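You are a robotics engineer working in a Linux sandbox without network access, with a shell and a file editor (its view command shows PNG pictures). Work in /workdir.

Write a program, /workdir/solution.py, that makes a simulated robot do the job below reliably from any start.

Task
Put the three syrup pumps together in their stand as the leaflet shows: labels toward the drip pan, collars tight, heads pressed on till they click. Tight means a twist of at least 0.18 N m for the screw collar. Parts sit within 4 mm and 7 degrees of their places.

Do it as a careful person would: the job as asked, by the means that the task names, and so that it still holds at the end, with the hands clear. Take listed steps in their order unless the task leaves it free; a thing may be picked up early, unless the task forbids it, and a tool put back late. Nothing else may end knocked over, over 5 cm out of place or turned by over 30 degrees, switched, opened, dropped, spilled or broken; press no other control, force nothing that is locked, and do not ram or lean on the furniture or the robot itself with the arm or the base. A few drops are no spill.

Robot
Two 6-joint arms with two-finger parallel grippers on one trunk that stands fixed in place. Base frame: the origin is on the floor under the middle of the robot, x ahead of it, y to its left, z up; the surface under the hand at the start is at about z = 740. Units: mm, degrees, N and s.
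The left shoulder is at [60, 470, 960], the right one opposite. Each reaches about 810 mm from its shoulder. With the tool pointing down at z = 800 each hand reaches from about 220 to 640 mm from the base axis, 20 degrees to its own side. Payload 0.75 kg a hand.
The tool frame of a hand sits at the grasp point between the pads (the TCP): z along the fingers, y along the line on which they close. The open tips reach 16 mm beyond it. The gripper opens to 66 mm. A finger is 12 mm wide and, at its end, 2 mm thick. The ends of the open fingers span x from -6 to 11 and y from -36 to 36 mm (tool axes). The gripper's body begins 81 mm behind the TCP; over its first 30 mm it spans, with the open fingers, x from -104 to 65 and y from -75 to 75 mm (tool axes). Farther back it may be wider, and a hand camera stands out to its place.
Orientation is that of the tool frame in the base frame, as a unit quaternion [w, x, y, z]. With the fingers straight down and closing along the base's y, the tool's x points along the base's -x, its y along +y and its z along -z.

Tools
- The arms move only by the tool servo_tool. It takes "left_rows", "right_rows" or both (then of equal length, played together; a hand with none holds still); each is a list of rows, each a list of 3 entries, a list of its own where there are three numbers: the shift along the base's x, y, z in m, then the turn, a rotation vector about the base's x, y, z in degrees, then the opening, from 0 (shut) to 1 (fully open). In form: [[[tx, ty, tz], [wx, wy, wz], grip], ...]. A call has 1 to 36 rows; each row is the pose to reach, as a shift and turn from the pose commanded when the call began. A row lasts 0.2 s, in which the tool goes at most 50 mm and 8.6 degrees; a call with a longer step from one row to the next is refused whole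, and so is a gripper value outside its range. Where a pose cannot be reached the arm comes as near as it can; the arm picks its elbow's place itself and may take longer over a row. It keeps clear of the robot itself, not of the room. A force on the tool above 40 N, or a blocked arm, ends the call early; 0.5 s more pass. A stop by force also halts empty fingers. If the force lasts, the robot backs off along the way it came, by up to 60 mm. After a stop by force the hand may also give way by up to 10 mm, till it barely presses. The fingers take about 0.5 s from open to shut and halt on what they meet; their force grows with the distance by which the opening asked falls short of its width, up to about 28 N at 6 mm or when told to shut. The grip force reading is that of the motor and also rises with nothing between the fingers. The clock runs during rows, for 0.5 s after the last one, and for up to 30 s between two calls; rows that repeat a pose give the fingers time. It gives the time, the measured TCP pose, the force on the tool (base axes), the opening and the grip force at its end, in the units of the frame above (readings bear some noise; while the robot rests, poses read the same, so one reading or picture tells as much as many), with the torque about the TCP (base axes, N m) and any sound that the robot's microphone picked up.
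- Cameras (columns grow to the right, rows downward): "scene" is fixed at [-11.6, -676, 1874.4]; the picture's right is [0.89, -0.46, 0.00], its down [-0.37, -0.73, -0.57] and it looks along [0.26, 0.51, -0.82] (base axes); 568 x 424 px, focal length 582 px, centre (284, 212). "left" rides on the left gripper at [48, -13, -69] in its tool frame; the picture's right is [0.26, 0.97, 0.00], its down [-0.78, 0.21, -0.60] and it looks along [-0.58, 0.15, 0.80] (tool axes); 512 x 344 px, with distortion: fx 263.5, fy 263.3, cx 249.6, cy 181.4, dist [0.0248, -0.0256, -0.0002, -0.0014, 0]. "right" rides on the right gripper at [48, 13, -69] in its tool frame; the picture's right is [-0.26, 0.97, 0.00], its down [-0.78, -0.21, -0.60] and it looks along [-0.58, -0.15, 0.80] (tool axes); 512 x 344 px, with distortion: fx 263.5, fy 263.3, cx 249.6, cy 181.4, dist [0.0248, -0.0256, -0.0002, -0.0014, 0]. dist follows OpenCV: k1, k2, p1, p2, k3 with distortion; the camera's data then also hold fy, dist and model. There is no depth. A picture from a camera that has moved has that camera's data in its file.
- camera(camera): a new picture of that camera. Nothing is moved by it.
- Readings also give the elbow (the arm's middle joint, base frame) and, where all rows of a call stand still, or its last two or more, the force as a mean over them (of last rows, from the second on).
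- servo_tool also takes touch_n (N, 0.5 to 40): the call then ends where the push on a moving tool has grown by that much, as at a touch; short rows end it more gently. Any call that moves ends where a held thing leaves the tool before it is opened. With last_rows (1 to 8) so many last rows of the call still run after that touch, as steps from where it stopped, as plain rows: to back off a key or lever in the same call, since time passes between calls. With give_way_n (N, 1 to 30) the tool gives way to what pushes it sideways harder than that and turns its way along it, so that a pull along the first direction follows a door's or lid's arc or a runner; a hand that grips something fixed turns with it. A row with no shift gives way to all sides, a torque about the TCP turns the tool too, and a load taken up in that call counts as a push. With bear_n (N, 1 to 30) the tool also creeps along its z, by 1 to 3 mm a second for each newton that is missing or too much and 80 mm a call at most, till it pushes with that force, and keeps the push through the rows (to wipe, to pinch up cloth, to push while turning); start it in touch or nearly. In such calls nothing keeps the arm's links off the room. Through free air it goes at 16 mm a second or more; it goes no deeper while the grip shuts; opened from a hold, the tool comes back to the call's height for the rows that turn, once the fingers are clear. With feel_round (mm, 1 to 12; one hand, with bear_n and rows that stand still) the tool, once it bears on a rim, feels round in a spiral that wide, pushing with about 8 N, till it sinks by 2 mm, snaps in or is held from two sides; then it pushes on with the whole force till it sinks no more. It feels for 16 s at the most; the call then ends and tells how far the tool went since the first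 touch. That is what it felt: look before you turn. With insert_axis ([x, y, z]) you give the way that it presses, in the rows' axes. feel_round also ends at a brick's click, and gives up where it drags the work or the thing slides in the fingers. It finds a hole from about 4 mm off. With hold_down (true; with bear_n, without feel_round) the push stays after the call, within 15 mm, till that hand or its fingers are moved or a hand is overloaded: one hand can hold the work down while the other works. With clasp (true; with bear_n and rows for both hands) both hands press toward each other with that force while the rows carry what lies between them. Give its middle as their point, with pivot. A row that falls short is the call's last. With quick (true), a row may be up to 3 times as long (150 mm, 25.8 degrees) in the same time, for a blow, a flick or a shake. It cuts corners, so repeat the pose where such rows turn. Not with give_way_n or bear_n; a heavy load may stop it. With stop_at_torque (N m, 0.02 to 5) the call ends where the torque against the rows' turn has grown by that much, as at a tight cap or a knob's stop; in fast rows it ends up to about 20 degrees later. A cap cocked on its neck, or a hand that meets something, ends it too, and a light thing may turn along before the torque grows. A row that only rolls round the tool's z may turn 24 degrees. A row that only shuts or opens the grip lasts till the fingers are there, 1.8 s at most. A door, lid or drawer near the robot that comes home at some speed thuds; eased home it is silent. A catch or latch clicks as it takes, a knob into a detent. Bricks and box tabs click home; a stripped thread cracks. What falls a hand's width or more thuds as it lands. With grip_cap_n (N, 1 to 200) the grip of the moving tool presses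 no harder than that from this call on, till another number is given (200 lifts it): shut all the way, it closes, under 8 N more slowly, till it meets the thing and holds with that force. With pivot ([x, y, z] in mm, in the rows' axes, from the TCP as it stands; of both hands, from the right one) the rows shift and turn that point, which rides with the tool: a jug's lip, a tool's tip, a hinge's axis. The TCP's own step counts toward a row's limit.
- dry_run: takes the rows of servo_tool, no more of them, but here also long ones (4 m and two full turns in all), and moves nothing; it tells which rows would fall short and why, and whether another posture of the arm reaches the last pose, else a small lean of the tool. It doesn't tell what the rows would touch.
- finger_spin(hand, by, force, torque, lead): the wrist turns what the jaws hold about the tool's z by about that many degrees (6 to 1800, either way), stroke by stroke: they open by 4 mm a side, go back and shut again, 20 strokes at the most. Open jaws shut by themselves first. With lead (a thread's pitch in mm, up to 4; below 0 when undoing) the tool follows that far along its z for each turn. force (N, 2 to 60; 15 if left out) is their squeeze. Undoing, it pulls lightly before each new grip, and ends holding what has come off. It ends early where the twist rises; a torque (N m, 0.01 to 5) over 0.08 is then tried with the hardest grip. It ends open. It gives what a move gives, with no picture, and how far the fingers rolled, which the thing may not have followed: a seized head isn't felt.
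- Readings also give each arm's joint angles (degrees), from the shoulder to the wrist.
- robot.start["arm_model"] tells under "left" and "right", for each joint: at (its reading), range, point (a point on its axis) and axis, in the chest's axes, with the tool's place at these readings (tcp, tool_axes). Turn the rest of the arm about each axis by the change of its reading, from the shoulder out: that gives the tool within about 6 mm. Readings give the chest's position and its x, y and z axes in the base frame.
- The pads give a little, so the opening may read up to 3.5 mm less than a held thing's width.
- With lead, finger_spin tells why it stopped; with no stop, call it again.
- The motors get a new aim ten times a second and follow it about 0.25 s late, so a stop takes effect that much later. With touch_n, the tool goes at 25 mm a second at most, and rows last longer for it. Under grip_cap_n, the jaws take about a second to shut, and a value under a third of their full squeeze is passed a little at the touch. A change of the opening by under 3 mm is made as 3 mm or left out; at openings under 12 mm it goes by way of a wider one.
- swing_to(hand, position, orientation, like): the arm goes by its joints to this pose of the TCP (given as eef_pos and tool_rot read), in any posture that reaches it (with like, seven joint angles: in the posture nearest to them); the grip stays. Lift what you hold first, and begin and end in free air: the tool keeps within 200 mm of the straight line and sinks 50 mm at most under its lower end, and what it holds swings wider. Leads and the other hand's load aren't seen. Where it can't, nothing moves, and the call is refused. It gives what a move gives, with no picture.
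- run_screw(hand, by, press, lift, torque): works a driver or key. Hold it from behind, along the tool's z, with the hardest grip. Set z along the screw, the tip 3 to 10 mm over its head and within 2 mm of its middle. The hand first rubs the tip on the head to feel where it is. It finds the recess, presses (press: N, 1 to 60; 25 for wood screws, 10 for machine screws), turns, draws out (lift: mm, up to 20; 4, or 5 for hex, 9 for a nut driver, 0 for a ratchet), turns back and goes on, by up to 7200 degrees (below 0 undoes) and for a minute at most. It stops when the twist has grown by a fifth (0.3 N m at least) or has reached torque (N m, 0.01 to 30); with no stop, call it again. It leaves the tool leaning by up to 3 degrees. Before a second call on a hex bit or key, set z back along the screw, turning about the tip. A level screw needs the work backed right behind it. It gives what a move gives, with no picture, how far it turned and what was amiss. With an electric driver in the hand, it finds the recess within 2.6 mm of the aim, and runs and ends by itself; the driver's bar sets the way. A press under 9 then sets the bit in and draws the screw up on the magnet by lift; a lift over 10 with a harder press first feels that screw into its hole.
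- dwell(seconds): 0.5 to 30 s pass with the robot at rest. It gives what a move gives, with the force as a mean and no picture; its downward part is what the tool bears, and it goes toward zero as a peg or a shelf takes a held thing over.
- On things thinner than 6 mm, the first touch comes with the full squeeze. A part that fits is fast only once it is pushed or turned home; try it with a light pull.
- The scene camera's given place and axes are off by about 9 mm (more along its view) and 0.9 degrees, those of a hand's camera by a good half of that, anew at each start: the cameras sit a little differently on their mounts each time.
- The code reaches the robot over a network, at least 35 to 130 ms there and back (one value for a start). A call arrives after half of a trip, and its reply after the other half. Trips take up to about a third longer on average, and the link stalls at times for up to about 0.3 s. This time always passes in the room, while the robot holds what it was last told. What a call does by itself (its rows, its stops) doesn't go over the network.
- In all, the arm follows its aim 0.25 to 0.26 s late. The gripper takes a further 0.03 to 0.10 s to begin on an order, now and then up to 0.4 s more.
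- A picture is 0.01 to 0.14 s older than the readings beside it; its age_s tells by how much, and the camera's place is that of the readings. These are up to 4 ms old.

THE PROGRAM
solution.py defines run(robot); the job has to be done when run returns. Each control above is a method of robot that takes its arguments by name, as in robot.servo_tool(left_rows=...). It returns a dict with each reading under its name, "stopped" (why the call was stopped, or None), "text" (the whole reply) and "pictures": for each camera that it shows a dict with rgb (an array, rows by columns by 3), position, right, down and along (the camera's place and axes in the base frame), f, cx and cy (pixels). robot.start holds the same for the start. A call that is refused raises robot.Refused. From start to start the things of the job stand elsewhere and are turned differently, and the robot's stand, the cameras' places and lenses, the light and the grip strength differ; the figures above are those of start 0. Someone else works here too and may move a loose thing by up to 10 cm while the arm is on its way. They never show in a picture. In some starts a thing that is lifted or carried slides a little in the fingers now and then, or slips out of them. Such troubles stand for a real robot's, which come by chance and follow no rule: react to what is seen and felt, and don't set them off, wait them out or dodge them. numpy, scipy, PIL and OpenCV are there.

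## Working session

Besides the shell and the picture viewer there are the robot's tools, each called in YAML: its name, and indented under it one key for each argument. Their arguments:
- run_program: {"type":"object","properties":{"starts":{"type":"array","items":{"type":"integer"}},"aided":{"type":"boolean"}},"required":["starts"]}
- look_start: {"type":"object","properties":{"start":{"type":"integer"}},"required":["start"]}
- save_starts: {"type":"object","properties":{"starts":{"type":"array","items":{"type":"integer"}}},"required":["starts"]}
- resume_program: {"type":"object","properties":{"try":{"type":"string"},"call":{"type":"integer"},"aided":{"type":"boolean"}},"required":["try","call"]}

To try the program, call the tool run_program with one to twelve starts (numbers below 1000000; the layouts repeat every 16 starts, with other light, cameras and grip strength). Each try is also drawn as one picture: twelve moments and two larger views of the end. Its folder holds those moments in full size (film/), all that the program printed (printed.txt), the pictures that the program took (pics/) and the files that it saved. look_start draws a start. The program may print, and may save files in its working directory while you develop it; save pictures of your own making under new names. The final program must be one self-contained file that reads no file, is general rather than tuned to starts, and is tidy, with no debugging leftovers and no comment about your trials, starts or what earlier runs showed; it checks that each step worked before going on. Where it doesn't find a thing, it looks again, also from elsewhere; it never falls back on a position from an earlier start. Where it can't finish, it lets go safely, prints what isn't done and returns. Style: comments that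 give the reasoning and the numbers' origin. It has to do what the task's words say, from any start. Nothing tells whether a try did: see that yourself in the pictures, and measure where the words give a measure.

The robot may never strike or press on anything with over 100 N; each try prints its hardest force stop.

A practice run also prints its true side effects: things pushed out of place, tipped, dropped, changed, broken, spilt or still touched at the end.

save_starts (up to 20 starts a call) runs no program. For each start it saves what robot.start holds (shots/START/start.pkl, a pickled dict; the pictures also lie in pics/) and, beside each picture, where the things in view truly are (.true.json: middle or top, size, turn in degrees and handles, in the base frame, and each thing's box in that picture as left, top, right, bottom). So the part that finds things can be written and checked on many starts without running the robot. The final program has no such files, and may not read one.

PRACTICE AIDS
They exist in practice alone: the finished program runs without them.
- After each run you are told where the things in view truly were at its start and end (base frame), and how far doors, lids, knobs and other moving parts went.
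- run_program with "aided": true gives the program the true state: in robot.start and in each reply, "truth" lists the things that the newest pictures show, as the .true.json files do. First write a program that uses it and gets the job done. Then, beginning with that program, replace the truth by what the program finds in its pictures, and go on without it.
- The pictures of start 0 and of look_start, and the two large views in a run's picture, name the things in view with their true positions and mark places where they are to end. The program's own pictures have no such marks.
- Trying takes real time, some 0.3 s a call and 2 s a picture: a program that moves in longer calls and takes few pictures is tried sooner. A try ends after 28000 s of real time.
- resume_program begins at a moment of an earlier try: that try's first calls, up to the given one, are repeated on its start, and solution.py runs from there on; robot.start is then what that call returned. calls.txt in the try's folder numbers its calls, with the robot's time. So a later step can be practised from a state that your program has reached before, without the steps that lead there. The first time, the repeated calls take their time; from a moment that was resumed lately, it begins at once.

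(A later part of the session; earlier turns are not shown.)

```bash
cd /workdir/dev; cat src/80_job.py src/90_dev.py hook.py
```

```text
# --------------------------------------------------------------------------------------
# The job
# --------------------------------------------------------------------------------------
# The task asks for 0.18 N m; the rest is for the reading's noise. The pads slip from about 0.35 on.
TIGHT = .25
# A part counts as seated well inside the task's 4 mm and 7 degrees: sideways, up, tilt, turn.
SITTING = np.array([3., 2.3, 3.5, 4.])
# The pan's and the grate's offsets add up, so each gets only half of the 4 mm.
CENTRED = 2.


class Job(StandMover):
    slack = 1.      # a factor on the limits for a seated part

    def persist(self, step, needed, tries=8):
        """Repeat a step till it says that it is done; after a mishap, find out first where things are."""
        for _ in range(tries):
            try:
                self.regain(needed())
                if step():
                    return True
            except Trouble as trouble:
                print('trying again:', trouble)
                touched = [self.stand] * any(norm(arm.pose()[:3, 3] - self.stand.middle) < 220 for arm in self.arms)
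                self.withdraw()
                for thing in needed() + touched:
                    thing.misses += 2 * (not thing.holder and (not thing.base or thing.base.kind == 'rack'))
        return False

    def withdraw(self):
        """Get the hands out of whatever they were doing."""
        for arm in self.arms:
            try:
                if arm.held and (arm.empty or 'left the tool' in str(arm.reply['stopped'])):
                    self.world.lose(arm.held)
                    arm.held = None
                if not arm.held:
                    arm.set_fingers(arm.width + 14)
                if not arm.parked:
                    arm.follow(np.linspace(arm.body.q, self.lifted(arm, arm.pose(), HOVER), 8)[1:])
                    arm.opening = arm.opening if arm.held else OPEN
            except Trouble as trouble:
                print('while withdrawing:', trouble)

    def regain(self, needed):
        """Look after the loose things that pictures have missed, and seek the lost ones that are needed."""
        needed = needed + [thing.base for thing in needed] + [self.stand]
        for thing in self.world.things:
            loose = thing.kind != 'board' and not (thing.holder or thing.fast) and (not thing.base or thing in needed)
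            moved = loose and not thing.lost and thing.misses >= 2 and not self.inspect(thing)
            if moved:
                print(f'the {thing.name} has been moved')
            # A search that was in vain is repeated only when no like thing is left.
            urgent = not thing.sought or all(other.lost for other in needed if other and other.kind == thing.kind)
            if moved or (thing.lost and thing in needed and urgent):
                self.seek(thing)
        if self.stand.lost:
            raise Trouble('the stand is nowhere to be seen')

    def place_stand(self):
        move, in_way = self.best_slide()
        if move.any() and not in_way:
            self.slide(self.stand, move)
            self.slides += 1
            return False
        in_way = in_way or self.hemmed_in()
        if in_way:
            self.clear_away(in_way[0], move)
        return not in_way

    def misfit(self, thing, base, seat):
        """How far a thing is from a seat: sideways, up, tilt and turn."""
        there = inv(base.pose @ seat) @ thing.pose
        return np.array([norm(there[:2, 3]), abs(there[2, 3]), tilt_of(there), abs(yaw_of(there)) * (not thing.shape.round)])

    def tie(self, thing, base, seat):
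        """From now on the thing's place is told from its base's."""
        thing.base = base
        if thing.shape.round:
            seat = frame(seat[:3, 3])
            thing.pose = thing.pose @ spin(2, -yaw_of(inv(base.pose) @ thing.pose))
        play = {'grate': (3, 3, .3, .3, .3, 2), 'head': (.4, .4, .5, .5, .5, 5)}.get(thing.kind, PLAY)
        self.world.pin(thing, base.pose @ seat, play)
        base.fast |= thing.kind == 'pump'

    def fit(self, name, base, seats, slack=1.):
        """Put a thing of this name on one of some seats on a base, unless one is there; tells whether that worked."""
        failures = []

        def candidates():
            things = self.world.all(name)
            return ([thing for thing in things if thing.holder or thing.base is base] or
                    [thing for thing in things if thing not in self.world.load_of(self.stand)])

        def step():
            things = [thing for thing in candidates() if not thing.lost]
            if not things:
                raise Trouble(f'the {name} is nowhere to be seen')
            # After a failure with one of some like things, another gets its turn.
            thing = min(things, key=lambda t: norm(t.middle - base.middle) + 500 * failures.count(t))
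            if thing.fast and name != 'head':
                return True
            if thing.kind == 'bottle' and not thing.holder:
                self.find_label(thing)
            if not thing.holder:
                seat = min(seats, key=lambda seat: self.misfit(thing, base, seat)[3])
                aside, up, tilt, turn = self.misfit(thing, base, seat) / (SITTING * max(slack, self.slack))
                inside = thing.fast or (aside < 1.7 and up < 1 and tilt < 1)
                centred = thing.fast or aside < (CENTRED / SITTING[0] if name in ('pan', 'grate') else 1)
                if inside and centred and turn < 1:
                    self.tie(thing, base, seat)
                    return True
                if inside and name in ('grate', 'head'):
                    return self.adjust(thing, base, seat)
            try:
                self.bring(thing, base, seats, failures.count(thing))
            except Trouble:
                failures.append(thing)
                raise
            return False

        return self.persist(step, candidates, 14)

    def bring(self, thing, base, seats, failures):
        """One move toward a seat: all the way, or to a place from which the thing can be taken better."""
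        goals, rise = [base.pose @ seat for seat in seats], FITTINGS[thing.kind][0] + 20
        if thing.holder:
            arm = next(arm for arm in self.arms if arm.held is thing)
            costs = [self.usable_as_held(arm, goal, rise) for goal in goals]
            # A fresh grip helps most, but a pump that is laid down is hard to take up again.
            worth_a_try = failures % 4 if thing.kind == 'pump' else not thing.bumped and failures % 2
            if not np.isfinite(costs).any() or thing.misses or not worth_a_try:
                return self.put_aside(arm)
            target = np.argmin(costs)
        else:
            cost, arm, grip, target = self.plan(thing, goals, rise)
            if not np.isfinite(cost):
                if failures % 3 == 1:
                    return self.unblock(thing, goals, rise)
                if failures % 3 == 2 and not thing.base:    # its pose may have been mistaken
                    self.seek(thing)
                raise Trouble(f'the {thing.name} seems out of reach')
            self.pick_up(arm, thing, grip)
            if np.ndim(target):
                return self.put_down(arm, target)
        self.insert(arm, base, seats[target])
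        if thing.kind == 'head':
            self.press(arm, base, seats[target])
        self.let_go(arm, base, seats[target])
        self.world.loosen(base, [.5, .5, 0, 0, 0, .5])
        if not (self.inspect(thing) or self.inspect(thing, 220) or thing.fast):
            self.seek(thing)

    def press(self, arm, pump, seat):
        """Push the head down ever harder till it is heard to click, which takes about 13 N."""
        head = arm.held
        q = arm.body.solve(raised(arm.pose(), -self.height(head, pump, seat)))
        try:
            for force in range(8, 33, 4):
                arm.follow([q] * 3, force=[force - 4, force - 2, force])
                if 'heard' in arm.reply['text']:
                    break
        except Trouble as trouble:
            print('while pressing:', trouble)
        head.fast, head.bumped = 'heard' in arm.reply['text'], True
        # One that stays at its seat's height may have clicked unheard, and must not be pulled at.
        if not head.fast and abs(self.height(head, pump, seat)) > 2:
            raise Trouble('the head does not click')

    def adjust(self, thing, base, seat):
        """Shift the grate in the pan, or turn a head on its stem, without lifting it."""
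        costs = self.costs(thing, thing.pose) + self.costs(thing, base.pose @ seat) + GRIPS[thing.kind].costs
        costs[:, GRIPS[thing.kind].costs >= FETCH] = np.inf
        if not np.isfinite(costs).any():
            raise Trouble(f'the {thing.name} is out of reach')
        side, grip = np.unravel_index(costs.argmin(), costs.shape)
        arm = self.arms[side]
        self.take(arm, thing, grip)
        try:
            there = self.world.where(thing)
            move = inv(there) @ base.pose @ seat
            there = there @ upright(*move[:2, 3] * (thing.kind == 'grate'), 0, yaw_of(move))
            for _ in range(2):
                arm.glide(self.tool_for(arm, there), 1., learn=False)
        finally:
            left = inv(base.pose @ seat) @ self.world.where(thing)
            self.let_go(arm, base, seat @ upright(*left[:2, 3] * (thing.kind == 'grate'), 0, yaw_of(left)))
        self.inspect(thing)
        return False

    def screw_on(self, bottle):
        """Put a collar on a bottle and tighten it; one that does not take the thread is put on anew."""
        # The thread catches as soon as the collar lies on it, and lifting it then would lift the bottle.
        # So it is first tried as it lies, even if it looks a little off.
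        for slack in (2, 1, 1):
            collar = self.on(bottle, 'collar')
            if collar and collar.fast:
                return True
            begun = collar and (inv(bottle.pose) @ collar.pose)[2, 3] < COLLAR_LOOSE - SITTING[1]
            if begun or self.fit('collar', bottle, [upright(0, 0, COLLAR_LOOSE, turn) for turn in AROUND[::2]], slack):
                if self.persist(lambda: self.tighten(self.on(bottle, 'collar'), bottle), list, 2):
                    return True
        return False

    def tighten(self, collar, bottle):
        """Turn the collar by the last joint alone, stroke by stroke; it takes about two turns."""
        # The pads reach down to the foot of the loose collar, so they still have it when it has sunk.
        hold = inv(collar.pose) @ bottle.pose @ frame(UP * (COLLAR_LOOSE + 15)) @ spin(1, 180)
        arm = min(self.arms, key=lambda arm: norm((arm.links.shoulder - collar.middle)[:2]))
        hold = hold @ spin(2, -160 - arm.body.solve(collar.pose @ hold)[5])
        if not np.isfinite(strain(arm.body, collar.pose @ hold)):
            raise Trouble('the collar is out of reach')
        if not self.reach_for(arm, collar, hold, 50, .8):
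            raise Trouble('the fingers do not get round the collar')
        friction, tight = np.mean([self.turn(arm, by) for by in (6, 3)]), False
        for _ in range(6):
            arm.set_fingers(0)
            tight = self.stroke(arm, friction)
            arm.set_fingers(50)
            if tight:
                break
            arm.roll(-160 - arm.aim[5], 16)
        arm.glide(raised(arm.pose(), HOVER), 8)
        arm.opening = OPEN
        self.world.put(collar, bottle.pose @ frame(UP * (COLLAR_TIGHT + 1)), [.7, .7, 3, 1, 1, .01], base=bottle)
        self.world.loosen(bottle, [.7, .7, 0, 0, 0, .8])
        self.world.loosen(self.stand, [1, 1, 0, 0, 0, 1])
        seen = self.inspect(collar) or self.inspect(collar, 220)
        # A cocked collar jams too, so it must also be seen to have come all the way down.
        if tight and seen and (inv(bottle.pose) @ collar.pose)[2, 3] < COLLAR_TIGHT + SITTING[1]:
            self.tie(collar, bottle, frame(UP * COLLAR_TIGHT))
            collar.fast = self.on(bottle, 'pump').fast = True
        return collar.fast

    def turn(self, arm, by, **options):
        """Roll the wrist on, and give its torque after that."""
        if arm.opening == 0 and abs(arm.width - 35) > 3:
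            raise Trouble('the fingers have not got the collar')
        arm.roll(by, 3, **options)
        return arm.twist()

    def stroke(self, arm, friction):
        """One stroke of the wrist: briskly while the collar runs free, then by degrees till it is tight."""
        while arm.aim[5] < 146:
            twist = self.turn(arm, min(105, 148 - arm.aim[5]), stop_at_torque=.12) - friction
            if twist > .07 or 'torque grew' in arm.reply['text']:
                twists = [0.]
                while len(twists) < 5 or twists[-1] > .07:
                    twists.append(self.turn(arm, 1.5) - friction)
                    # One reading is uncertain by 0.03 N m, so it takes a high one or two in a row.
                    if twists[-1] > TIGHT + .06 or np.mean(twists[-2:]) > TIGHT:
                        print('twist', np.round(friction, 2), np.round(twists, 2))
                        return True
                    if len(twists) == 15:   # the pads slip
                        print('twist', np.round(friction, 2), np.round(twists, 2))
                        return np.mean(twists[-6:]) > .2
        return False

    def press_on(self, pump):
        """Click a head onto a pump, with its spout over the pan."""
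        return self.fit('head', pump, [upright(0, 0, HEAD_ON - NECK + FLANGE, yaw_of(inv(pump.pose) @ self.stand.pose))])

    def on(self, base, kind):
        return next((thing for thing in self.world.all(kind) if thing.base is base), None)

    def steps(self):
        """The leaflet's steps once the stand is in place, each with its name."""
        world, stand = self.world, self.stand
        pockets = {world.all(name)[0]: frame((x, y, FLOOR)) for name, (x, y) in zip(SYRUPS, POCKETS)}
        # The farthest pocket first, so that the hand never has to lean over a finished one.
        bottles = sorted(pockets, key=lambda bottle: (stand.pose @ pockets[bottle])[1, 3])
        steps = [(f'{b.name} bottle', lambda b=b: self.fit(b.name, stand, [pockets[b]])) for b in bottles]
        steps += [('pan', lambda: self.fit('pan', stand, [upright(*PAN_PLACE, FLOOR, turn) for turn in (0, 180)])),
                  ('grate', lambda: self.fit('grate', world.all('pan')[0], [upright(0, 0, PAN_FLOOR, turn) for turn in (0, 180)]))]
        hanging = [upright(0, 0, NECK - FLANGE, turn) for turn in AROUND[::2]]
        steps += [(f'{b.name} pump', lambda b=b: self.fit('pump', b, hanging)) for b in bottles[::-1]]
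        steps += [(f'{b.name} collar', lambda b=b: self.screw_on(b)) for b in bottles[::-1]]
        steps += [(f'{b.name} head', lambda b=b: self.press_on(self.on(b, 'pump'))) for b in bottles[::-1]]
        return steps

    def assemble(self):
        """Do the job; gives what is left undone."""
        if not self.survey():
            return ['everything, since the stand is nowhere to be seen']
        self.persist(self.place_stand, list, 12)
        steps = self.steps()
        # The second round only puts right what the last pictures clearly show to have been disturbed.
        for self.slack in (1, 1.3):
            for i, (_, step) in enumerate(steps):
                if not step():
                    return [name for name, _ in steps[i:]]
            if self.slack == 1:
                self.persist(self.review, list, 2)
        return []

    def review(self):
        points, earlier = app(self.stand.pose, [(x, y, 70) for x, y in POCKETS + [PAN_PLACE]]), []
        for _ in range(3):
            arm = self.face(points, 240, earlier, along=unit(self.stand.pose[:3, 1] - 2 * UP) / 2)
            if arm:
                self.look(arm, self.stand)
        return True

    def finish(self):
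        """Leave nothing in the hands, and the hands clear of everything."""
        for arm in self.arms:
            for _ in range(3):
                try:
                    if arm.held:
                        self.put_aside(arm)
                    self.park(arm)
                    break
                except Trouble as trouble:
                    print('while finishing:', trouble)
                    self.withdraw()


def run(robot):
    job = Job(robot)
    undone = job.assemble()
    job.finish()
    print('not done: ' + ', '.join(undone) if undone else 'done')
import pickle, time as _time, traceback, functools
np.set_printoptions(precision=2, suppress=True, linewidth=170)
KIND={'pump stand':'stand','drip pan':'pan','drip grate':'grate','screw collar':'collar','pump head':'head','pump':'pump','pump drainer':'rack','maple work board':'board'}
CAP=2500
class Recorder:
    def __init__(s,robot): s._r=robot; s.start=s.start0=robot.start; s.Refused=robot.Refused; s.n=0; s.truth=[robot.start.get('truth',[])]; s.calls=[]; s.t=0
    def __getattr__(s,name):
        f=getattr(s._r,name)
        def call(**k):
            if s.t>CAP: raise TimeoutError('dev time cap')
            r=f(**k); s.n+=1; s.t=r.get('time_s',s.t)
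            if name=='camera': s.truth.append(r.get('truth',[]))
            else:
                s.calls.append((s.n,name,{a:b for a,b in k.items() if 'rows' not in a},{a:b for a,b in r.items() if a not in('pictures','truth')}))
                h=[l for l in r['text'].split('\n') if 'heard' in l]
                if h or (r.get('stopped') and 'torque grew' not in r['stopped']): say('  !!',h,r.get('stopped'))
            return r
        return call
LOG=[]; SENT=[]; REC=[None]; TRACE=[]; DEPTH=[0]; _print=print
def say(*a): TRACE.append('%4d '%REC[0].n+' '*DEPTH[0]+' '.join(str(x) for x in a))
def print(*a): say('>>',*a); _print(REC[0].n,*a)
def snapshot(w):
    return dict(P=w.P.astype(np.float32),wood=dict(w.wood),bodies={h:dict(errors=b.errors.copy(),q=b.q.copy(),seen_at=b.seen_at.copy(),nominal=b.nominal.copy()) for h,b in w.bodies.items()},
        things=[dict(name=t.name,pose=t.pose.copy(),holder=t.holder,lost=t.lost,misses=t.misses,firm=t.firm,fast=t.fast,faces=t.faces.copy(),base=w.things.index(t.base) if t.base else None) for t in w.things])
def load_world(w,s):
    for x,t in zip(w.things,s['things']):
        vars(x).update({k:(v.copy() if hasattr(v,'copy') else v) for k,v in t.items()}); x.base=None if t['base'] is None else w.things[t['base']]
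    w.P=s['P'].astype(float); w.P=(w.P+w.P.T)/2+1e-8*np.eye(len(w.P)); w.wood=s['wood']
    for h,b in s['bodies'].items(): vars(w.bodies[h]).update({k:v.copy() for k,v in b.items()})
_snap=Observer.snap
def snap(s,arm):
    v=_snap(s,arm); v.i=len(LOG)
    LOG.append(dict(n=s.robot.n,world=snapshot(s.world),side=v.side,q=v.q,width=v.width,K=v.K,png=cv2.imencode('.png',v.rgb)[1],truth=s.robot.truth[-1])); return v
Observer.snap=snap
_see=World.see
def see(w,view,things=None):
    live=len(w.wood) and view.i==len(LOG)-1
    if live: LOG[view.i]['world']=snapshot(w)
    f=_see(w,view,things)
    if live: say('  see',view.i,view.side[0],' '.join('%s%d%s:%.2f%s'%(t.name[:4],w.things.index(t),'*'*bool(t.holder),x.grade,'' if x.good else '?') for t,x in f.items() if t.kind!='board' and (x.scale.mean()>1.3 or t.holder or (not x.good and t.misses))))
    return f
World.see=see
_send=Arm.send
def send(s,aims,**k):
    try: _send(s,aims,**k)
    finally: SENT.append((s.robot.n,s.side,aims[-1].copy(),s.body.q.copy(),s.width,s.reply[s.side+'_force'],s.reply[s.side+'_moment'],s.reply['stopped']))
Arm.send=send
def show(x):
    if isinstance(x,Thing): return '%s%d'%(x.name,(x.slot.start-42)//6)
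    if isinstance(x,Arm): return x.side
    if isinstance(x,np.ndarray) and x.shape==(4,4): return '<%d %d %d y%d t%d>'%(*x[:3,3],yaw_of(x),tilt_of(x))
    if isinstance(x,(list,tuple)): return '['+' '.join(show(y) for y in x[:4])+']' if len(x)<=4 else '[%d]'%len(x)
    if isinstance(x,(float,np.floating)): return '%.2f'%x
    if callable(x): return ''
    return str(x)
def traced(cls,name,brief=False):
    f=getattr(cls,name)
    def g(s,*a,**k):
        if not brief: say(name,*[show(x) for x in a])
        DEPTH[0]+=1
        try: r=f(s,*a,**k)
        finally: DEPTH[0]-=1
        if brief: say(name,*[show(x) for x in a[:1]],'->',show(r))
        elif r is not None: say(' ->',show(r))
        return r
    setattr(cls,name,g)
for n in 'inspect seek discover find_label take let_go put_down put_aside insert slide clear_away unblock tighten press adjust corner review withdraw fit reach_for'.split(): traced(Job,n)
for n in 'plan best_slide height hemmed_in'.split(): traced(Job,n,True)
_tie=Job.tie
def tie(s,thing,base,seat): say('tie',show(thing),s.misfit(thing,base,seat),thing.faces if thing.kind=='bottle' else ''); _tie(s,thing,base,seat)
Job.tie=tie
_bring=Job.bring
def bring(s,thing,base,seats,n):
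    m=min((s.misfit(thing,base,x) for x in seats),key=lambda m:m[3])
    if m[0]<30 and not thing.holder: say('misfit',show(thing),m)
    return _bring(s,thing,base,seats,n)
Job.bring=bring
_steps=Job.steps
def steps(s):
    def lenient(name,f):
        def g():
            if name in FAILED: return True
            say('STEP',name,'t=%d'%REC[0].t)
            try: ok=f()
            except (AttributeError,TypeError,ValueError,IndexError): ok=False; print(traceback.format_exc()[-600:])
            if not ok: print('FAILED',name); FAILED.append(name); s.finish()
            return True
        return g
    return [(n,lenient(n,f)) for n,f in _steps(s)]
Job.steps=steps; FAILED=[]
_measure=World.measure; _jg=joint_grade; JG=[]
def joint_grade(f): JG.append(_jg(f)); return JG[-1]
def measure(w,thing,views):
    JG.clear(); p=thing.pose; r=_measure(w,thing,views); say('measure',show(thing),np.array(JG),r,np.round(gap(thing.pose,p),1),'firm'*thing.firm); return r
World.measure=measure
_find=Search.find
def find(s,thing,heights):
    r=_find(s,thing,heights); say('find',thing.name,*['%.2f%s'%(g,show(p)) for g,p in r[:5]]); return r
Search.find=find
_persist=Job.persist
def persist(s,*a):
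    checkpoint(s); return _persist(s,*a)
Job.persist=persist
CP={}
def checkpoint(H):
    w=H.world; s=snapshot(w); s['P']=w.P.copy()
    s['arms']=[{k:(w.things.index(v) if isinstance(v,Thing) else v.copy() if hasattr(v,'copy') else v) for k,v in vars(a).items() if k not in('robot','body','links','reply')} for a in H.arms]
    CP[H.robot.n]=s; say('checkpoint')
def resume(robot,run,n):
    log=pickle.load(open('/workdir/runs/%s/log.pkl'%run,'rb')); s=log['cp'][n]
    robot.start=robot.start0=log['start']; robot.n=n; H=Job(robot); load_world(H.world,s)
    for arm,a in zip(H.arms,s['arms']): vars(arm).update(a); arm.held=None if a['held'] is None else H.world.things[a['held']]
    return H
_run=run
def dev_run(robot,job):
    rec=REC[0]=Recorder(robot)
    try: job(rec)
    except TimeoutError: print('time cap')
    except Exception: print(traceback.format_exc()[-700:])
    finally:
        pickle.dump(dict(views=LOG,sent=SENT,calls=rec.calls,start=dict(rec.start0),cp=CP),open('log.pkl','wb'))
        open('trace.txt','w').write('\n'.join(TRACE)+'\n'); _print('calls',rec.n,'pics',len(LOG),'cpu',round(_time.process_time()),'t',rec.t)
def run(robot): dev_run(robot,_run)

DROPS={(346.1, 68.7, 997.3):['mustard','collar'],(320.2, 269.7, 1084.8):['pump','head']}
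_go=Mover.go
def go(s,arm,goal,floor):
    global CAP
    key=[k for k in DROPS if norm(np.subtract(k,s.robot.start['left_eef_pos']))<1.]
    if key: CAP=2800
    if key and arm.held and arm.held.name in DROPS[key[0]] and norm(gap(goal,arm.pose())[:2])>120:
        DROPS[key[0]].remove(arm.held.name); say('HOOK drop',show(arm.held))
        _go(s,arm,nudge(arm.pose(),gap(goal,arm.pose())*[.4,.4,.9,.4,.4,.4]),floor)
        arm.set_fingers(arm.width+12); arm.set_fingers(0)
        raise Trouble('hook: the held thing left the tool')
    _go(s,arm,goal,floor)
Mover.go=go
```

```bash
cd /workdir/dev; cat tr.sh u21.py fin.py tru.py; ls ../runs | tail -30; grep -n "STEP\|corner" ../runs/032_start37/trace.txt ../runs/032_start50/trace.txt | head -50
```

```text
#!/bin/bash
# tr.sh RUN from to [all]
awk -v a=$2 -v b=$3 '$1>=a && $1<=b' /workdir/runs/$1/trace.txt | grep -vE "${4:-^$}" | grep -vE 'checkpoint|reach_for|^ *[0-9]+ +-> True|^ *[0-9]+ +inspect' | sed -E 's/ +/ /g' | cut -c1-150
# u21.py RUN from to : sent moves
exec(open('/workdir/dev/lib.py').read())
log=load_run(sys.argv[1]); a,b=int(sys.argv[2]),int(sys.argv[3])
v=[v for v in log['views'] if v['n']<=b][-1]; w,_=restore(log,v)
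for n,side,aim,q,width,f,m,st in log['sent']:
    if a<=n<=b:
        B=w.bodies[side]; T=B.tool(q); print(n,side[0],'q',q.round(0),'tcp',T[:3,3].round(1),'tilt %.0f'%(180-tilt_of(T)),'lag',(B.tool(aim)[:3,3]-T[:3,3]).round(1),'w',width,'F',f,(st or '')[:40])
for t in w.things: print(t.name,t.pose[:3,3].round(1),round(yaw_of(t.pose),1),round(tilt_of(t.pose),1),'L'*t.lost+'f'*t.firm,end=' | ')
# fin.py RUN...: last seen truth in the stand's frame
exec(open('/workdir/dev/lib.py').read())
for r in sys.argv[1:]:
    log=load_run(r); V=log['views']; st=None; last={}
    for v in V[-8:]:
        st=next((t for t in v['truth'] if t['name']=='pump stand'),st)
    S=upright(*st['centre'][:2],750,st['yaw'])
    for v in V[-8:]:
        for t in v['truth']:
            c=app(inv(S),t['centre'])
            if abs(c[0])<120 and abs(c[1])<70 and t['name']!='pump stand' and 'board' not in t['name']: last[t['name'],round(c[0]/78)]=(c,wrap(t['yaw']-st['yaw'],180),t['tilt'],t['foot_top_z'])
    print(r,' '.join('%s%+d(%.0f %.0f %.0f y%.0f t%d)'%(k[0].split()[-1][:4],k[1],*(c-[78*k[1],0,0]),y*(k[0].split()[-1] not in('collar','pump')),t) for k,(c,y,t,f) in sorted(last.items(),key=lambda x:(x[0][0].split()[-1],x[0][1]))))
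# tru.py RUN from,to names: truth in the stand frame per view (only changes)
exec(open('/workdir/dev/lib.py').read())
log=load_run(sys.argv[1]); V=log['views']; a,b=map(int,sys.argv[2].split(',')); names=sys.argv[3].split(','); st=None
far=float(sys.argv[4]) if len(sys.argv)>4 else 160
for i,v in enumerate(V[:b+1]):
    st=next((t for t in v['truth'] if t['name']=='pump stand'),st)
    if i<a: continue
    S=upright(*st['centre'][:2],750,st['yaw']); out=[]
    for t in v['truth']:
        c=app(inv(S),t['centre'])
        if any(n in t['name'] for n in names) and norm(c[:2])<far: out.append('%s(%.1f %.1f %.1f y%.0f t%.0f)'%(t['name'].split()[-1][:4] if 'bottle' not in t['name'] else t['name'][:4],*c,wrap(t['yaw']-st['yaw']),t['tilt']))
    print(i,v['n'],v['side'][0],'S(%.0f %.0f y%.0f)'%(*st['centre'][:2],st['yaw']),' '.join(out))
029_start23
029_start24
029_start26
029_start27
029_start29
029_start30
030_start22
030_start25
030_start31
030_start32
030_start33
030_start34
030_start35
030_start36
030_start40
030_start42
030_start43
030_start46
032_start37
032_start38
032_start39
032_start41
032_start44
032_start45
032_start47
032_start48
032_start49
032_start50
032_start51
032_start62
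../runs/032_start37/trace.txt:61: 101 STEP honey bottle t=323
../runs/032_start37/trace.txt:97: 144 STEP mustard bottle t=412
../runs/032_start37/trace.txt:128: 171 STEP molasses bottle t=463
../runs/032_start37/trace.txt:259: 382 STEP pan t=896
../runs/032_start37/trace.txt:271: 394   corner left <424 25 758 y88 t0>
../runs/032_start37/trace.txt:286: 411 STEP grate t=954
../runs/032_start37/trace.txt:319: 449 STEP molasses pump t=1016
../runs/032_start37/trace.txt:349: 475 STEP mustard pump t=1072
../runs/032_start37/trace.txt:379: 502 STEP honey pump t=1128
../runs/032_start37/trace.txt:409: 529 STEP molasses collar t=1184
../runs/032_start37/trace.txt:437: 553 STEP mustard collar t=1233
../runs/032_start37/trace.txt:467: 586 STEP honey collar t=1298
../runs/032_start37/trace.txt:497: 621 STEP molasses head t=1364
../runs/032_start37/trace.txt:543: 675 STEP mustard head t=1466
../runs/032_start37/trace.txt:574: 702 STEP honey head t=1514
../runs/032_start50/trace.txt:47:  86 STEP honey bottle t=307
../runs/032_start50/trace.txt:81: 121 STEP mustard bottle t=390
../runs/032_start50/trace.txt:112: 148 STEP molasses bottle t=442
../runs/032_start50/trace.txt:144: 183 STEP pan t=511
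../runs/032_start50/trace.txt:156: 195   corner left <435 37 758 y89 t0>
../runs/032_start50/trace.txt:171: 216 STEP grate t=579
../runs/032_start50/trace.txt:200: 245 STEP molasses pump t=637
../runs/032_start50/trace.txt:230: 274 STEP mustard pump t=703
../runs/032_start50/trace.txt:260: 303 STEP honey pump t=766
../runs/032_start50/trace.txt:290: 332 STEP molasses collar t=828
../runs/032_start50/trace.txt:318: 361 STEP mustard collar t=893
../runs/032_start50/trace.txt:348: 392 STEP honey collar t=956
../runs/032_start50/trace.txt:378: 423 STEP molasses head t=1015
../runs/032_start50/trace.txt:413: 464 STEP mustard head t=1089
../runs/032_start50/trace.txt:457: 510 STEP honey head t=1188
```

```bash
cd /workdir/dev; cat lib.py; cat blind.py; cat u2.py; cat cmp.py
```

```text
import pickle,glob,sys,time,json
for f in sorted(glob.glob('/workdir/dev/src/[0-8]*.py')): exec(compile(open(f).read(),f,'exec'))
np.set_printoptions(precision=2, suppress=True, linewidth=170)
KIND={'pump stand':'stand','drip pan':'pan','drip grate':'grate','screw collar':'collar','pump head':'head','pump':'pump','pump drainer':'rack','maple work board':'board'}
def truth_items(L,st):
    th={}
    for l in [st]+L:
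        for t in l.get('truth',[]): th[t['name'],tuple(t['centre'])]=t
    out=[]
    for t in th.values():
        k='bottle' if 'bottle' in t['name'] else KIND.get(t['name'])
        if k is None or t.get('tilt',0)>3: continue
        T=upright(*t['centre'][:2],t['foot_top_z'][0],t['yaw'])
        if k=='head': T=T@frame((0,20,0))
        if k=='board': T=raised(T@spin(2,90),10)
        out.append((k,T))
    return out
def draw(world,view,fits,sc=2,gamma=.75,mask=True):
    im=cv2.resize((255*(view.rgb[:,:,::-1]/255.)**gamma).astype(np.uint8),None,fx=sc,fy=sc,interpolation=cv2.INTER_CUBIC)
    if mask:
        cs,_=cv2.findContours(cv2.resize(view.free,None,fx=sc,fy=sc,interpolation=cv2.INTER_NEAREST),cv2.RETR_LIST,cv2.CHAIN_APPROX_NONE); cv2.drawContours(im,cs,-1,(255,128,0),1)
    for f in fits:
        if f.count:
            for u,h in zip(f.u,f.hit): cv2.circle(im,tuple(int(round(x)) for x in (u+.5)*sc-.5),1,(0,200,0) if h>.4 else (0,0,255),-1 if sc>1.5 else 1)
    return np.ascontiguousarray(im[::-1,::-1])
def sheet(ims,cols=2,name='/workdir/dev/v.png'):
    ims=list(ims); cols=min(cols,len(ims))
    while len(ims)%cols: ims.append(np.zeros_like(ims[0]))
    cv2.imwrite(name,np.vstack([np.hstack(ims[i:i+cols]) for i in range(0,len(ims),cols)]))
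def load_run(name): return pickle.load(open('/workdir/runs/%s/log.pkl'%name,'rb'))
def load_world(w,s):
    for x,t in zip(w.things,s['things']):
        vars(x).update({k:(v.copy() if hasattr(v,'copy') else v) for k,v in t.items()}); x.base=None if t['base'] is None else w.things[t['base']]
    w.P=s['P'].astype(float); w.P=(w.P+w.P.T)/2+1e-8*np.eye(len(w.P)); w.wood=s['wood']
    for h,b in s['bodies'].items(): vars(w.bodies[h]).update({k:v.copy() for k,v in b.items()})
def restore(log,v):
    w=World(log['start']); load_world(w,v['world']); view=raw_view(v); view.mask(w.bodies[view.side].mount); return w,view
SURVEY={s:('024_start%d' if s<8 else '025_start%d')%s for s in range(16) if s!=12}
def all_truth(log):
    th={}
    for l in [log['start'].get('truth',[])]+[v['truth'] for v in log['views']]:
        for t in l: th[t['name'],tuple(t.get('centre',()))]=t
    return list(th.values())
def raw_view(v):
    K=v['K']; return View(dict(rgb=cv2.imdecode(v['png'],1),f=K[0,0],fy=K[1,1],cx=K[0,2],cy=K[1,2]),v['side'],v['q'],v['width'])
class FakeRobot:
    def __init__(s,start): s.start=start
def job_at(run,n):
    log=load_run(run); s=log['cp'][n]; H=Job(FakeRobot(log['start'])); load_world(H.world,s)
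    for arm,a in zip(H.arms,s['arms']): vars(arm).update(a); arm.held=None if a['held'] is None else H.world.things[a['held']]
    return H
# blind kinematic dry run from the saved surveys
__name__='x'
exec(open('/workdir/dev/u14.py').read())
import traceback
_p=print; SAID=set()
def print(*a,**k):
    m=' '.join(map(str,a))
    if m not in SAID: _p(m,flush=True)
    SAID.add(m)
def show(x):
    if isinstance(x,Thing): return '%s%d'%(x.name[:5],(x.slot.start-42)//6)
    if isinstance(x,Arm): return x.side[0]
    return ''
T=[0]; EV=[]
def send(s,aims,**k):
    assert len(aims)<=36
    T[0]+=.2*len(aims)+.65
    a=aims[-1]; s.aim=a; q=a-s.bias-s.sag(a); s.body.q=a-s.bias-s.sag(q)-s.friction(q)*s.way
    s.width=s.opening if s.opening>0 else W[0]; s.reply=dict(stopped=None,text='heard'); 
Arm.send=send; W=[0]; TW=[0]
def twist(s): TW[0]+=1; return 0 if TW[0]%12 else .5
Arm.twist=twist
def stroke(s,arm,f): arm.roll(300,3); TW[0]+=1; return TW[0]%3==0
Job.stroke=stroke
_take=Job.take
def take(s,arm,thing,grip):
    W[0]=GRIPS[thing.kind].widths[grip]; EV.append('%s:%s t%d'%(show(arm),show(thing),180-tilt_of(thing.pose@GRIPS[thing.kind].holds[grip]))); _take(s,arm,thing,grip)
Job.take=take
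_tight=Job.tighten
def tighten(s,c,b): W[0]=36; return _tight(s,c,b)
Job.tighten=tighten
Job.look=lambda s,a,t: True
Job.watch_load=lambda s,a: {}
def inspect(s,t,d=150):
    points = app(t.pose, t.shape.skin[::len(t.shape.skin) // 30 + 1]); e=[]
    for _ in range(2):
        if not s.face(points[points[:, 2] >= np.median(points[:, 2]) - 1], d+t.shape.reach/2, e): EV.append('NOVANTAGE '+show(t))
    s.world.level(t); t.misses=0; return True
Job.inspect=inspect
Job.find_label=lambda s,b: None
Job.survey=lambda s: True
def seek(s,t): EV.append('SEEK '+show(t))
Job.seek=seek
_pd=Job.put_down
def pd(s,a,p): EV.append('(down)'); _pd(s,a,p)
Job.put_down=pd
for s in map(int,sys.argv[1:]):
    H,views,truth=world_for(s); w=H.world; T[0]=0; EV.clear(); t0=time.process_time()
    b=next(x for x in truth if 'board' in x['name']); H.board.pose=upright(*b['centre'][:2],750,wrap(b['yaw']+90,180))
    for kind in ('collar','head','rack','honey'):
        X=[x for x in truth if KIND.get(x['name'])==kind or kind=='honey' and kind in x['name']]; TT=w.all(kind)
        for t,x in zip(TT,X):
            if x.get('tilt',0)>3:
                P=upright(*x['centre'][:2],750,x['yaw'])@(RESTS['head'][1] if x['tilt']>60 else np.eye(4))
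            else: P=upright(*x['centre'][:2],round(x['foot_top_z'][0],-1),x['yaw'])@frame((0,20*(kind=='head'),0))
            if kind=='rack' and not t.lost: continue
            w.move(t,P)
    try: u=H.assemble(); H.finish()
    except Exception: u=traceback.format_exc()[-900:]
    print(s,'t=%d cpu=%d'%(T[0],time.process_time()-t0),u,' '.join(EV),flush=True)
exec(open('/workdir/dev/lib.py').read())
log=load_run(sys.argv[1]); V=log['views']
if len(sys.argv)==2: print([(i,v['n']) for i,v in enumerate(V)]); sys.exit()
ims=[]
for i in map(int,sys.argv[2].split(',')):
    w,view=restore(log,V[i]); f=w.see(view)
    print(i,V[i]['n'],[(t.name,round(float(x.share),2),x.count) for t,x in f.items()])
    ims.append(draw(w,view,f.values(),float(sys.argv[3]) if len(sys.argv)>3 else 1.5))
sheet(ims)
# cmp.py RUN from,to [kinds]: estimate after each view against truth, both relative to the stand
exec(open('/workdir/dev/lib.py').read())
log=load_run(sys.argv[1]); V=log['views']; a,b=map(int,sys.argv[2].split(',')); kinds=sys.argv[3].split(',')
st=None
for i,v in enumerate(V[:b+1]):
    st=next((t for t in v['truth'] if t['name']=='pump stand'),st)
    if i<a: continue
    w,view=restore(log,v); f=w.see(view); S=upright(*st['centre'][:2],750,st['yaw']); out=[]
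    for t in w.things:
        if t in f and (t.name in kinds or t.kind in kinds):
            T=inv(w.things[0].pose)@w.where(t); c=app(T,t.shape.middle)
            c2=[(norm(app(inv(S),x['centre'])-c),x) for x in v['truth'] if (KIND.get(x['name'])==t.kind or t.name in x['name'])]
            if not c2: continue
            x=min(c2,key=lambda p:p[0])[1]; d=c-app(inv(S),x['centre'])
            out.append('%s%d%s g%.2f d%s yaw%+.0f tilt %.1f/%d %s'%(t.name,w.things.index(t),'*'*bool(t.holder),f[t].grade,np.round(d,1),wrap(yaw_of(T)-x['yaw']+st['yaw'],90),tilt_of(T),x['tilt'],np.round(np.degrees(T[:2,2]),1)))
    print(i,v['n'],view.side[0],' | '.join(out))
```

```bash
cd /workdir/dev; ./tr.sh 032_start37 382 411; python u21.py 032_start37 392 408; echo; ./tr.sh 032_start50 183 216;  python u21.py 032_start50 193 210
```

```text
 382 STEP pan t=896
 382 fit pan stand0 [<0 -36 8 y0 t0> <0 -36 8 y180 t0>]
 382 plan pan3 -> [3.15 left 36 0]
 382 take left pan3 36
 384 see 111 l pan3:0.77 grat4:1.10
 386 see 112 l pan3:0.74 grat4:1.12
 392 see 113 l grat4:1.12
 392 insert left stand0 <0 -36 8 y0 t0>
 394 see 114 l stan0:1.04
 394 corner left <424 25 758 y88 t0>
 402 let_go left stand0 <0 -36 8 y0 t0>
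 407 see 115 l stan0:0.90 hone5:1.02 must6:1.00 mola7:1.17
 409 see 116 l stan0:1.00 must6:1.15
 409 >> ~^^^^^^^^^^
 409 >> FAILED pan
 411 STEP grate t=954
 411 fit grate pan3 [<0 0 4 y0 t0> <0 0 4 y180 t0>]
 411 plan grate4 -> [1.45 left 8 0]
 411 take left grate4 8
393 l q [-48.  52.  55.  -9.  63.  49.] tcp [446.2  21.5 809.9] tilt 11 lag [ 1.4 -4.3  8.5] w 2.0 F [2.4, -2.2, 1.3] 
395 l q [-47.  57.  49. -13.  68.  50.] tcp [443.   18.8 798.9] tilt 12 lag [ 7.  -3.5 11.3] w 2.0 F [-9.0, 8.5, 0.7] 
396 l q [-47.  57.  48. -14.  68.  51.] tcp [445.8  19.1 793.4] tilt 12 lag [ 0.5 -6.3  8.5] w 2.0 F [-4.5, 5.7, 1.7] 
397 l q [-47.  57.  49. -13.  68.  50.] tcp [445.   19.1 793. ] tilt 12 lag [ 0.6 -6.6  8.3] w 2.0 F [-1.0, 0.8, 0.4] 
398 l q [-47.  58.  48. -13.  67.  51.] tcp [447.1  16.6 787.9] tilt 12 lag [-1.7 -4.6  2. ] w 2.4 F [3.8, -3.5, 7.3] 
399 l q [-47.  60.  44. -14.  70.  51.] tcp [449.7  14.7 787.4] tilt 12 lag [ 9.6 -0.9  5.6] w 2.0 F [-7.9, 7.9, 5.6] 
400 l q [-46.  58.  49. -14.  67.  52.] tcp [449.1  20.6 787.7] tilt 13 lag [12.6  2.2 19.2] w 2.4 F [7.5, -11.0, -1.9] 
401 l q [-48.  55.  55. -10.  61.  50.] tcp [447.4  20.2 787.2] tilt 11 lag [ 8.1 -1.9 16. ] w 2.4 F [7.4, -8.8, 0.1] 
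402 l q [-48.  55.  54. -10.  61.  50.] tcp [447.4  20.3 787.1] tilt 11 lag [5.5 0.5 0.3] w 2.0 F [-7.6, 8.0, 7.2] 
403 l q [-48.  55.  54.  -9.  62.  49.] tcp [447.6  19.9 790.1] tilt 11 lag [ 5.2 -6.9 15.2] w 2.0 F [-5.1, 6.5, -1.3] 
404 l q [-48.  55.  53.  -9.  62.  50.] tcp [448.3  18.9 792.1] tilt 11 lag [ 4.6 -6.  13.2] w 16.0 F [-3.5, 3.5, -0.3] 
405 l q [-48.  51.  51.  -9.  68.  49.] tcp [449.   18.5 842. ] tilt 11 lag [ 5.4 -6.9 23.5] w 16.0 F [-2.5, 2.2, -2.9] 
406 l q [-50.  42.  60.  -1.  76.  43.] tcp [414.2  60.4 881.4] tilt 0 lag [-1.1 -5.5 17.9] w 66.0 F [7.2, -7.6, -0.7] 
408 l q [-33.  43.  70. -33.  67. 102.] tcp [454.8 104.4 845.5] tilt 30 lag [2.7 0.1 4.1] w 66.0 F [-0.7, -0.1, 1.7] 
stand [388.5  26.  750.1] 88.8 0.1 f | board [486.5  28.2 749.7] 1.0 0.2  | rack [ 581.3 -235.9  751. ] 91.0 0.3 f | pan [424.5  25.3 758.1] 88.8 0.1  | grate [606.8 336.5 749.5] 107.1 0.2 f | 
 183 STEP pan t=511
 183 fit pan stand0 [<0 -36 8 y0 t0> <0 -36 8 y180 t0>]
 183 plan pan3 -> [3.64 left 36 0]
 183 take left pan3 36
 185 see 55 l pan3:0.84 grat4:1.13
 187 see 56 l pan3:0.65? grat4:1.13
 193 see 57 l grat4:1.13
 193 insert left stand0 <0 -36 8 y0 t0>
 195 see 58 l stan0:1.06 must6:0.91 head13:0.85
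 195 corner left <435 37 758 y89 t0>
 207 let_go left stand0 <0 -36 8 y0 t0>
 212 see 59 l stan0:0.82 hone5:1.03 must6:1.03 mola7:1.16
 214 see 60 l stan0:0.99 must6:1.11 mola7:0.53? head13:1.03
 214 >> ~^^^^^^^^^^
 214 >> FAILED pan
 216 STEP grate t=579
 216 fit grate pan3 [<0 0 4 y0 t0> <0 0 4 y180 t0>]
 216 plan grate4 -> [1.73 left 1 1]
 216 take left grate4 1
194 l q [-43.  54.  51. -11.  72.  50.] tcp [457.4  35.1 807.2] tilt 10 lag [ 1.3 -3.9  8.6] w 2.2 F [0.7, -1.8, 0.1] 
196 l q [-42.  59.  44. -15.  78.  51.] tcp [454.7  29.5 799.4] tilt 12 lag [ 6.5 -2.5 11.7] w 2.2 F [-9.7, 8.1, 0.6] 
197 l q [-42.  59.  45. -15.  76.  52.] tcp [456.9  30.5 792.2] tilt 12 lag [-0.2 -5.5  8.9] w 2.2 F [1.5, -0.8, 0.4] 
198 l q [-42.  60.  44. -15.  77.  52.] tcp [455.6  31.1 789.9] tilt 12 lag [ 0.4 -6.5 11.9] w 2.2 F [0.4, -0.1, 0.3] 
199 l q [-42.  60.  44. -15.  77.  51.] tcp [454.3  30.7 792.7] tilt 12 lag [ 1.6 -6.8 10.3] w 2.2 F [-5.8, 4.5, 0.4] 
200 l q [-42.  60.  44. -15.  77.  52.] tcp [455.9  27.8 791.3] tilt 13 lag [ 1.  -4.9 11.5] w 2.2 F [3.8, -2.6, -0.1] 
201 l q [-42.  59.  44. -15.  77.  51.] tcp [457.1  29.6 796.3] tilt 12 lag [-0.9 -5.4  6.9] w 2.2 F [-0.2, 1.7, 0.6] 
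202 l q [-42.  59.  45. -15.  77.  52.] tcp [454.2  30.  792.3] tilt 12 lag [ 0.9 -6.1  8.9] w 2.2 F [-4.1, 3.5, 0.6] 
203 l q [-42.  60.  44. -15.  76.  52.] tcp [455.7  28.2 785.6] tilt 12 lag [ 2.9 -6.2  8. ] w 2.2 F [-7.9, 8.0, 3.2] 
204 l q [-42.  63.  39. -15.  79.  52.] tcp [460.3  24.7 785.5] tilt 13 lag [10.4  1.   8.5] w 2.2 F [-0.9, -1.7, 4.3] 
205 l q [-42.  60.  44. -15.  76.  53.] tcp [459.8  32.3 785. ] tilt 13 lag [13.3  2.4 23.2] w 2.2 F [3.5, -5.0, -2.5] 
206 l q [-43.  57.  52. -11.  69.  52.] tcp [457.9  32.  784.9] tilt 11 lag [ 8.5 -2.4 19.6] w 2.2 F [7.6, -7.9, -0.4] 
207 l q [-43.  57.  51. -11.  69.  51.] tcp [458.   31.  784.8] tilt 11 lag [ 6.9 -0.3  6.4] w 2.2 F [-8.0, 6.6, 3.4] 
208 l q [-43.  57.  51. -11.  70.  51.] tcp [458.1  29.8 786. ] tilt 11 lag [ 5.3 -6.  18.2] w 2.2 F [-1.1, 0.0, -0.4] 
209 l q [-43.  57.  51. -12.  70.  51.] tcp [457.6  29.2 786.4] tilt 11 lag [ 5.7 -5.4 17.9] w 16.2 F [-2.4, 1.1, -1.4] 
210 l q [-43.  53.  48. -11.  75.  50.] tcp [459.4  27.5 835.7] tilt 12 lag [ 4.3 -5.7 25.3] w 16.2 F [4.8, -4.0, -1.2] 
stand [399.7  37.5 750.3] 89.6 0.1 f | board [489.  116.3 749.8] -0.5 0.1  | rack [ 577.2 -150.7  750.4] 89.5 0.2 f | pan [  5.1 -23.   22. ] -178.5 170.1  | grate [627.7 443.2 749.3] 58.9 0.0 f | Traceback (most recent call last):
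  File "/workdir/dev/u21.py", line 8, in <module>
    for t in w.things: print(t.name,t.pose[:3,3].round(1),round(yaw_of(t.pose),1),round(tilt_of(t.pose),1),'L'*t.lost+'f'*t.firm,end=' | ')
                                                                                                                      ~~~^~~~~~~
TypeError: can't multiply sequence by non-int of type 'numpy.bool'
Traceback (most recent call last):
  File "/workdir/dev/u21.py", line 8, in <module>
    for t in w.things: print(t.name,t.pose[:3,3].round(1),round(yaw_of(t.pose),1),round(tilt_of(t.pose),1),'L'*t.lost+'f'*t.firm,end=' | ')
                                                                                                                      ~~~^~~~~~~
TypeError: can't multiply sequence by non-int of type 'numpy.bool'
```

```bash
cd /workdir/dev; sed -i "s/'f'\*t.firm/'f'*bool(t.firm)/" u21.py; python tru.py 032_start37 111,118 'pan' 400; python tru.py 032_start50 55,62 'pan' 400; python u2.py 032_start37 112,113,114,115 1.5
```

```text
111 384 l S(382 19 y88) pan(250.3 -119.3 10.0 y-2 t0)
112 386 l S(382 19 y88) pan(250.3 -119.3 10.0 y-2 t0)
113 392 l S(382 19 y88) pan(251.2 -117.3 37.0 y-1 t1)
114 394 l S(382 19 y88) pan(-1.7 -36.1 43.0 y0 t1)
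115 407 l S(382 19 y88) pan(-3.7 -37.2 21.0 y0 t2)
116 409 l S(382 19 y88) pan(-3.7 -37.2 21.0 y0 t2)
117 413 l S(382 19 y88) pan(-3.7 -37.2 21.0 y0 t2)
118 415 l S(382 19 y88) pan(-3.7 -37.2 21.0 y0 t2)
55 185 l S(391 41 y90) pan(349.0 -89.0 10.0 y-180 t0)
56 187 l S(391 41 y90) pan(349.0 -89.0 10.0 y-180 t0)
57 193 l S(391 41 y90) pan(350.0 -90.0 40.0 y-180 t0)
58 195 l S(391 41 y90) pan(-1.0 -36.0 43.0 y-180 t0)
59 212 l S(392 41 y90) pan(-6.0 -36.0 21.0 y-180 t2)
60 214 l S(392 41 y90) pan(-6.0 -36.0 21.0 y-180 t2)
61 218 l S(392 41 y90) pan(-6.0 -36.0 21.0 y-180 t2)
62 220 l S(392 41 y90) pan(-6.0 -36.0 21.0 y-180 t2)
112 386 [('pan', 0.66, 97), ('grate', 0.99, 76)]
113 392 [('grate', 0.98, 80)]
114 394 [('stand', 0.97, 22), ('collar', 0.85, 57), ('collar', 0.94, 38), ('collar', 0.92, 66)]
115 407 [('stand', 0.83, 169), ('rack', 0.79, 156), ('pan', 0.85, 227), ('pump', 0.9, 25), ('pump', 0.91, 52), ('honey', 0.87, 117), ('mustard', 0.85, 98), ('molasses', 0.99, 36), ('head', 1.0, 120), ('head', 1.0, 92), ('head', 0.97, 100), ('collar', 0.9, 116), ('collar', 0.9, 156), ('board', 0.82, 40)]
```

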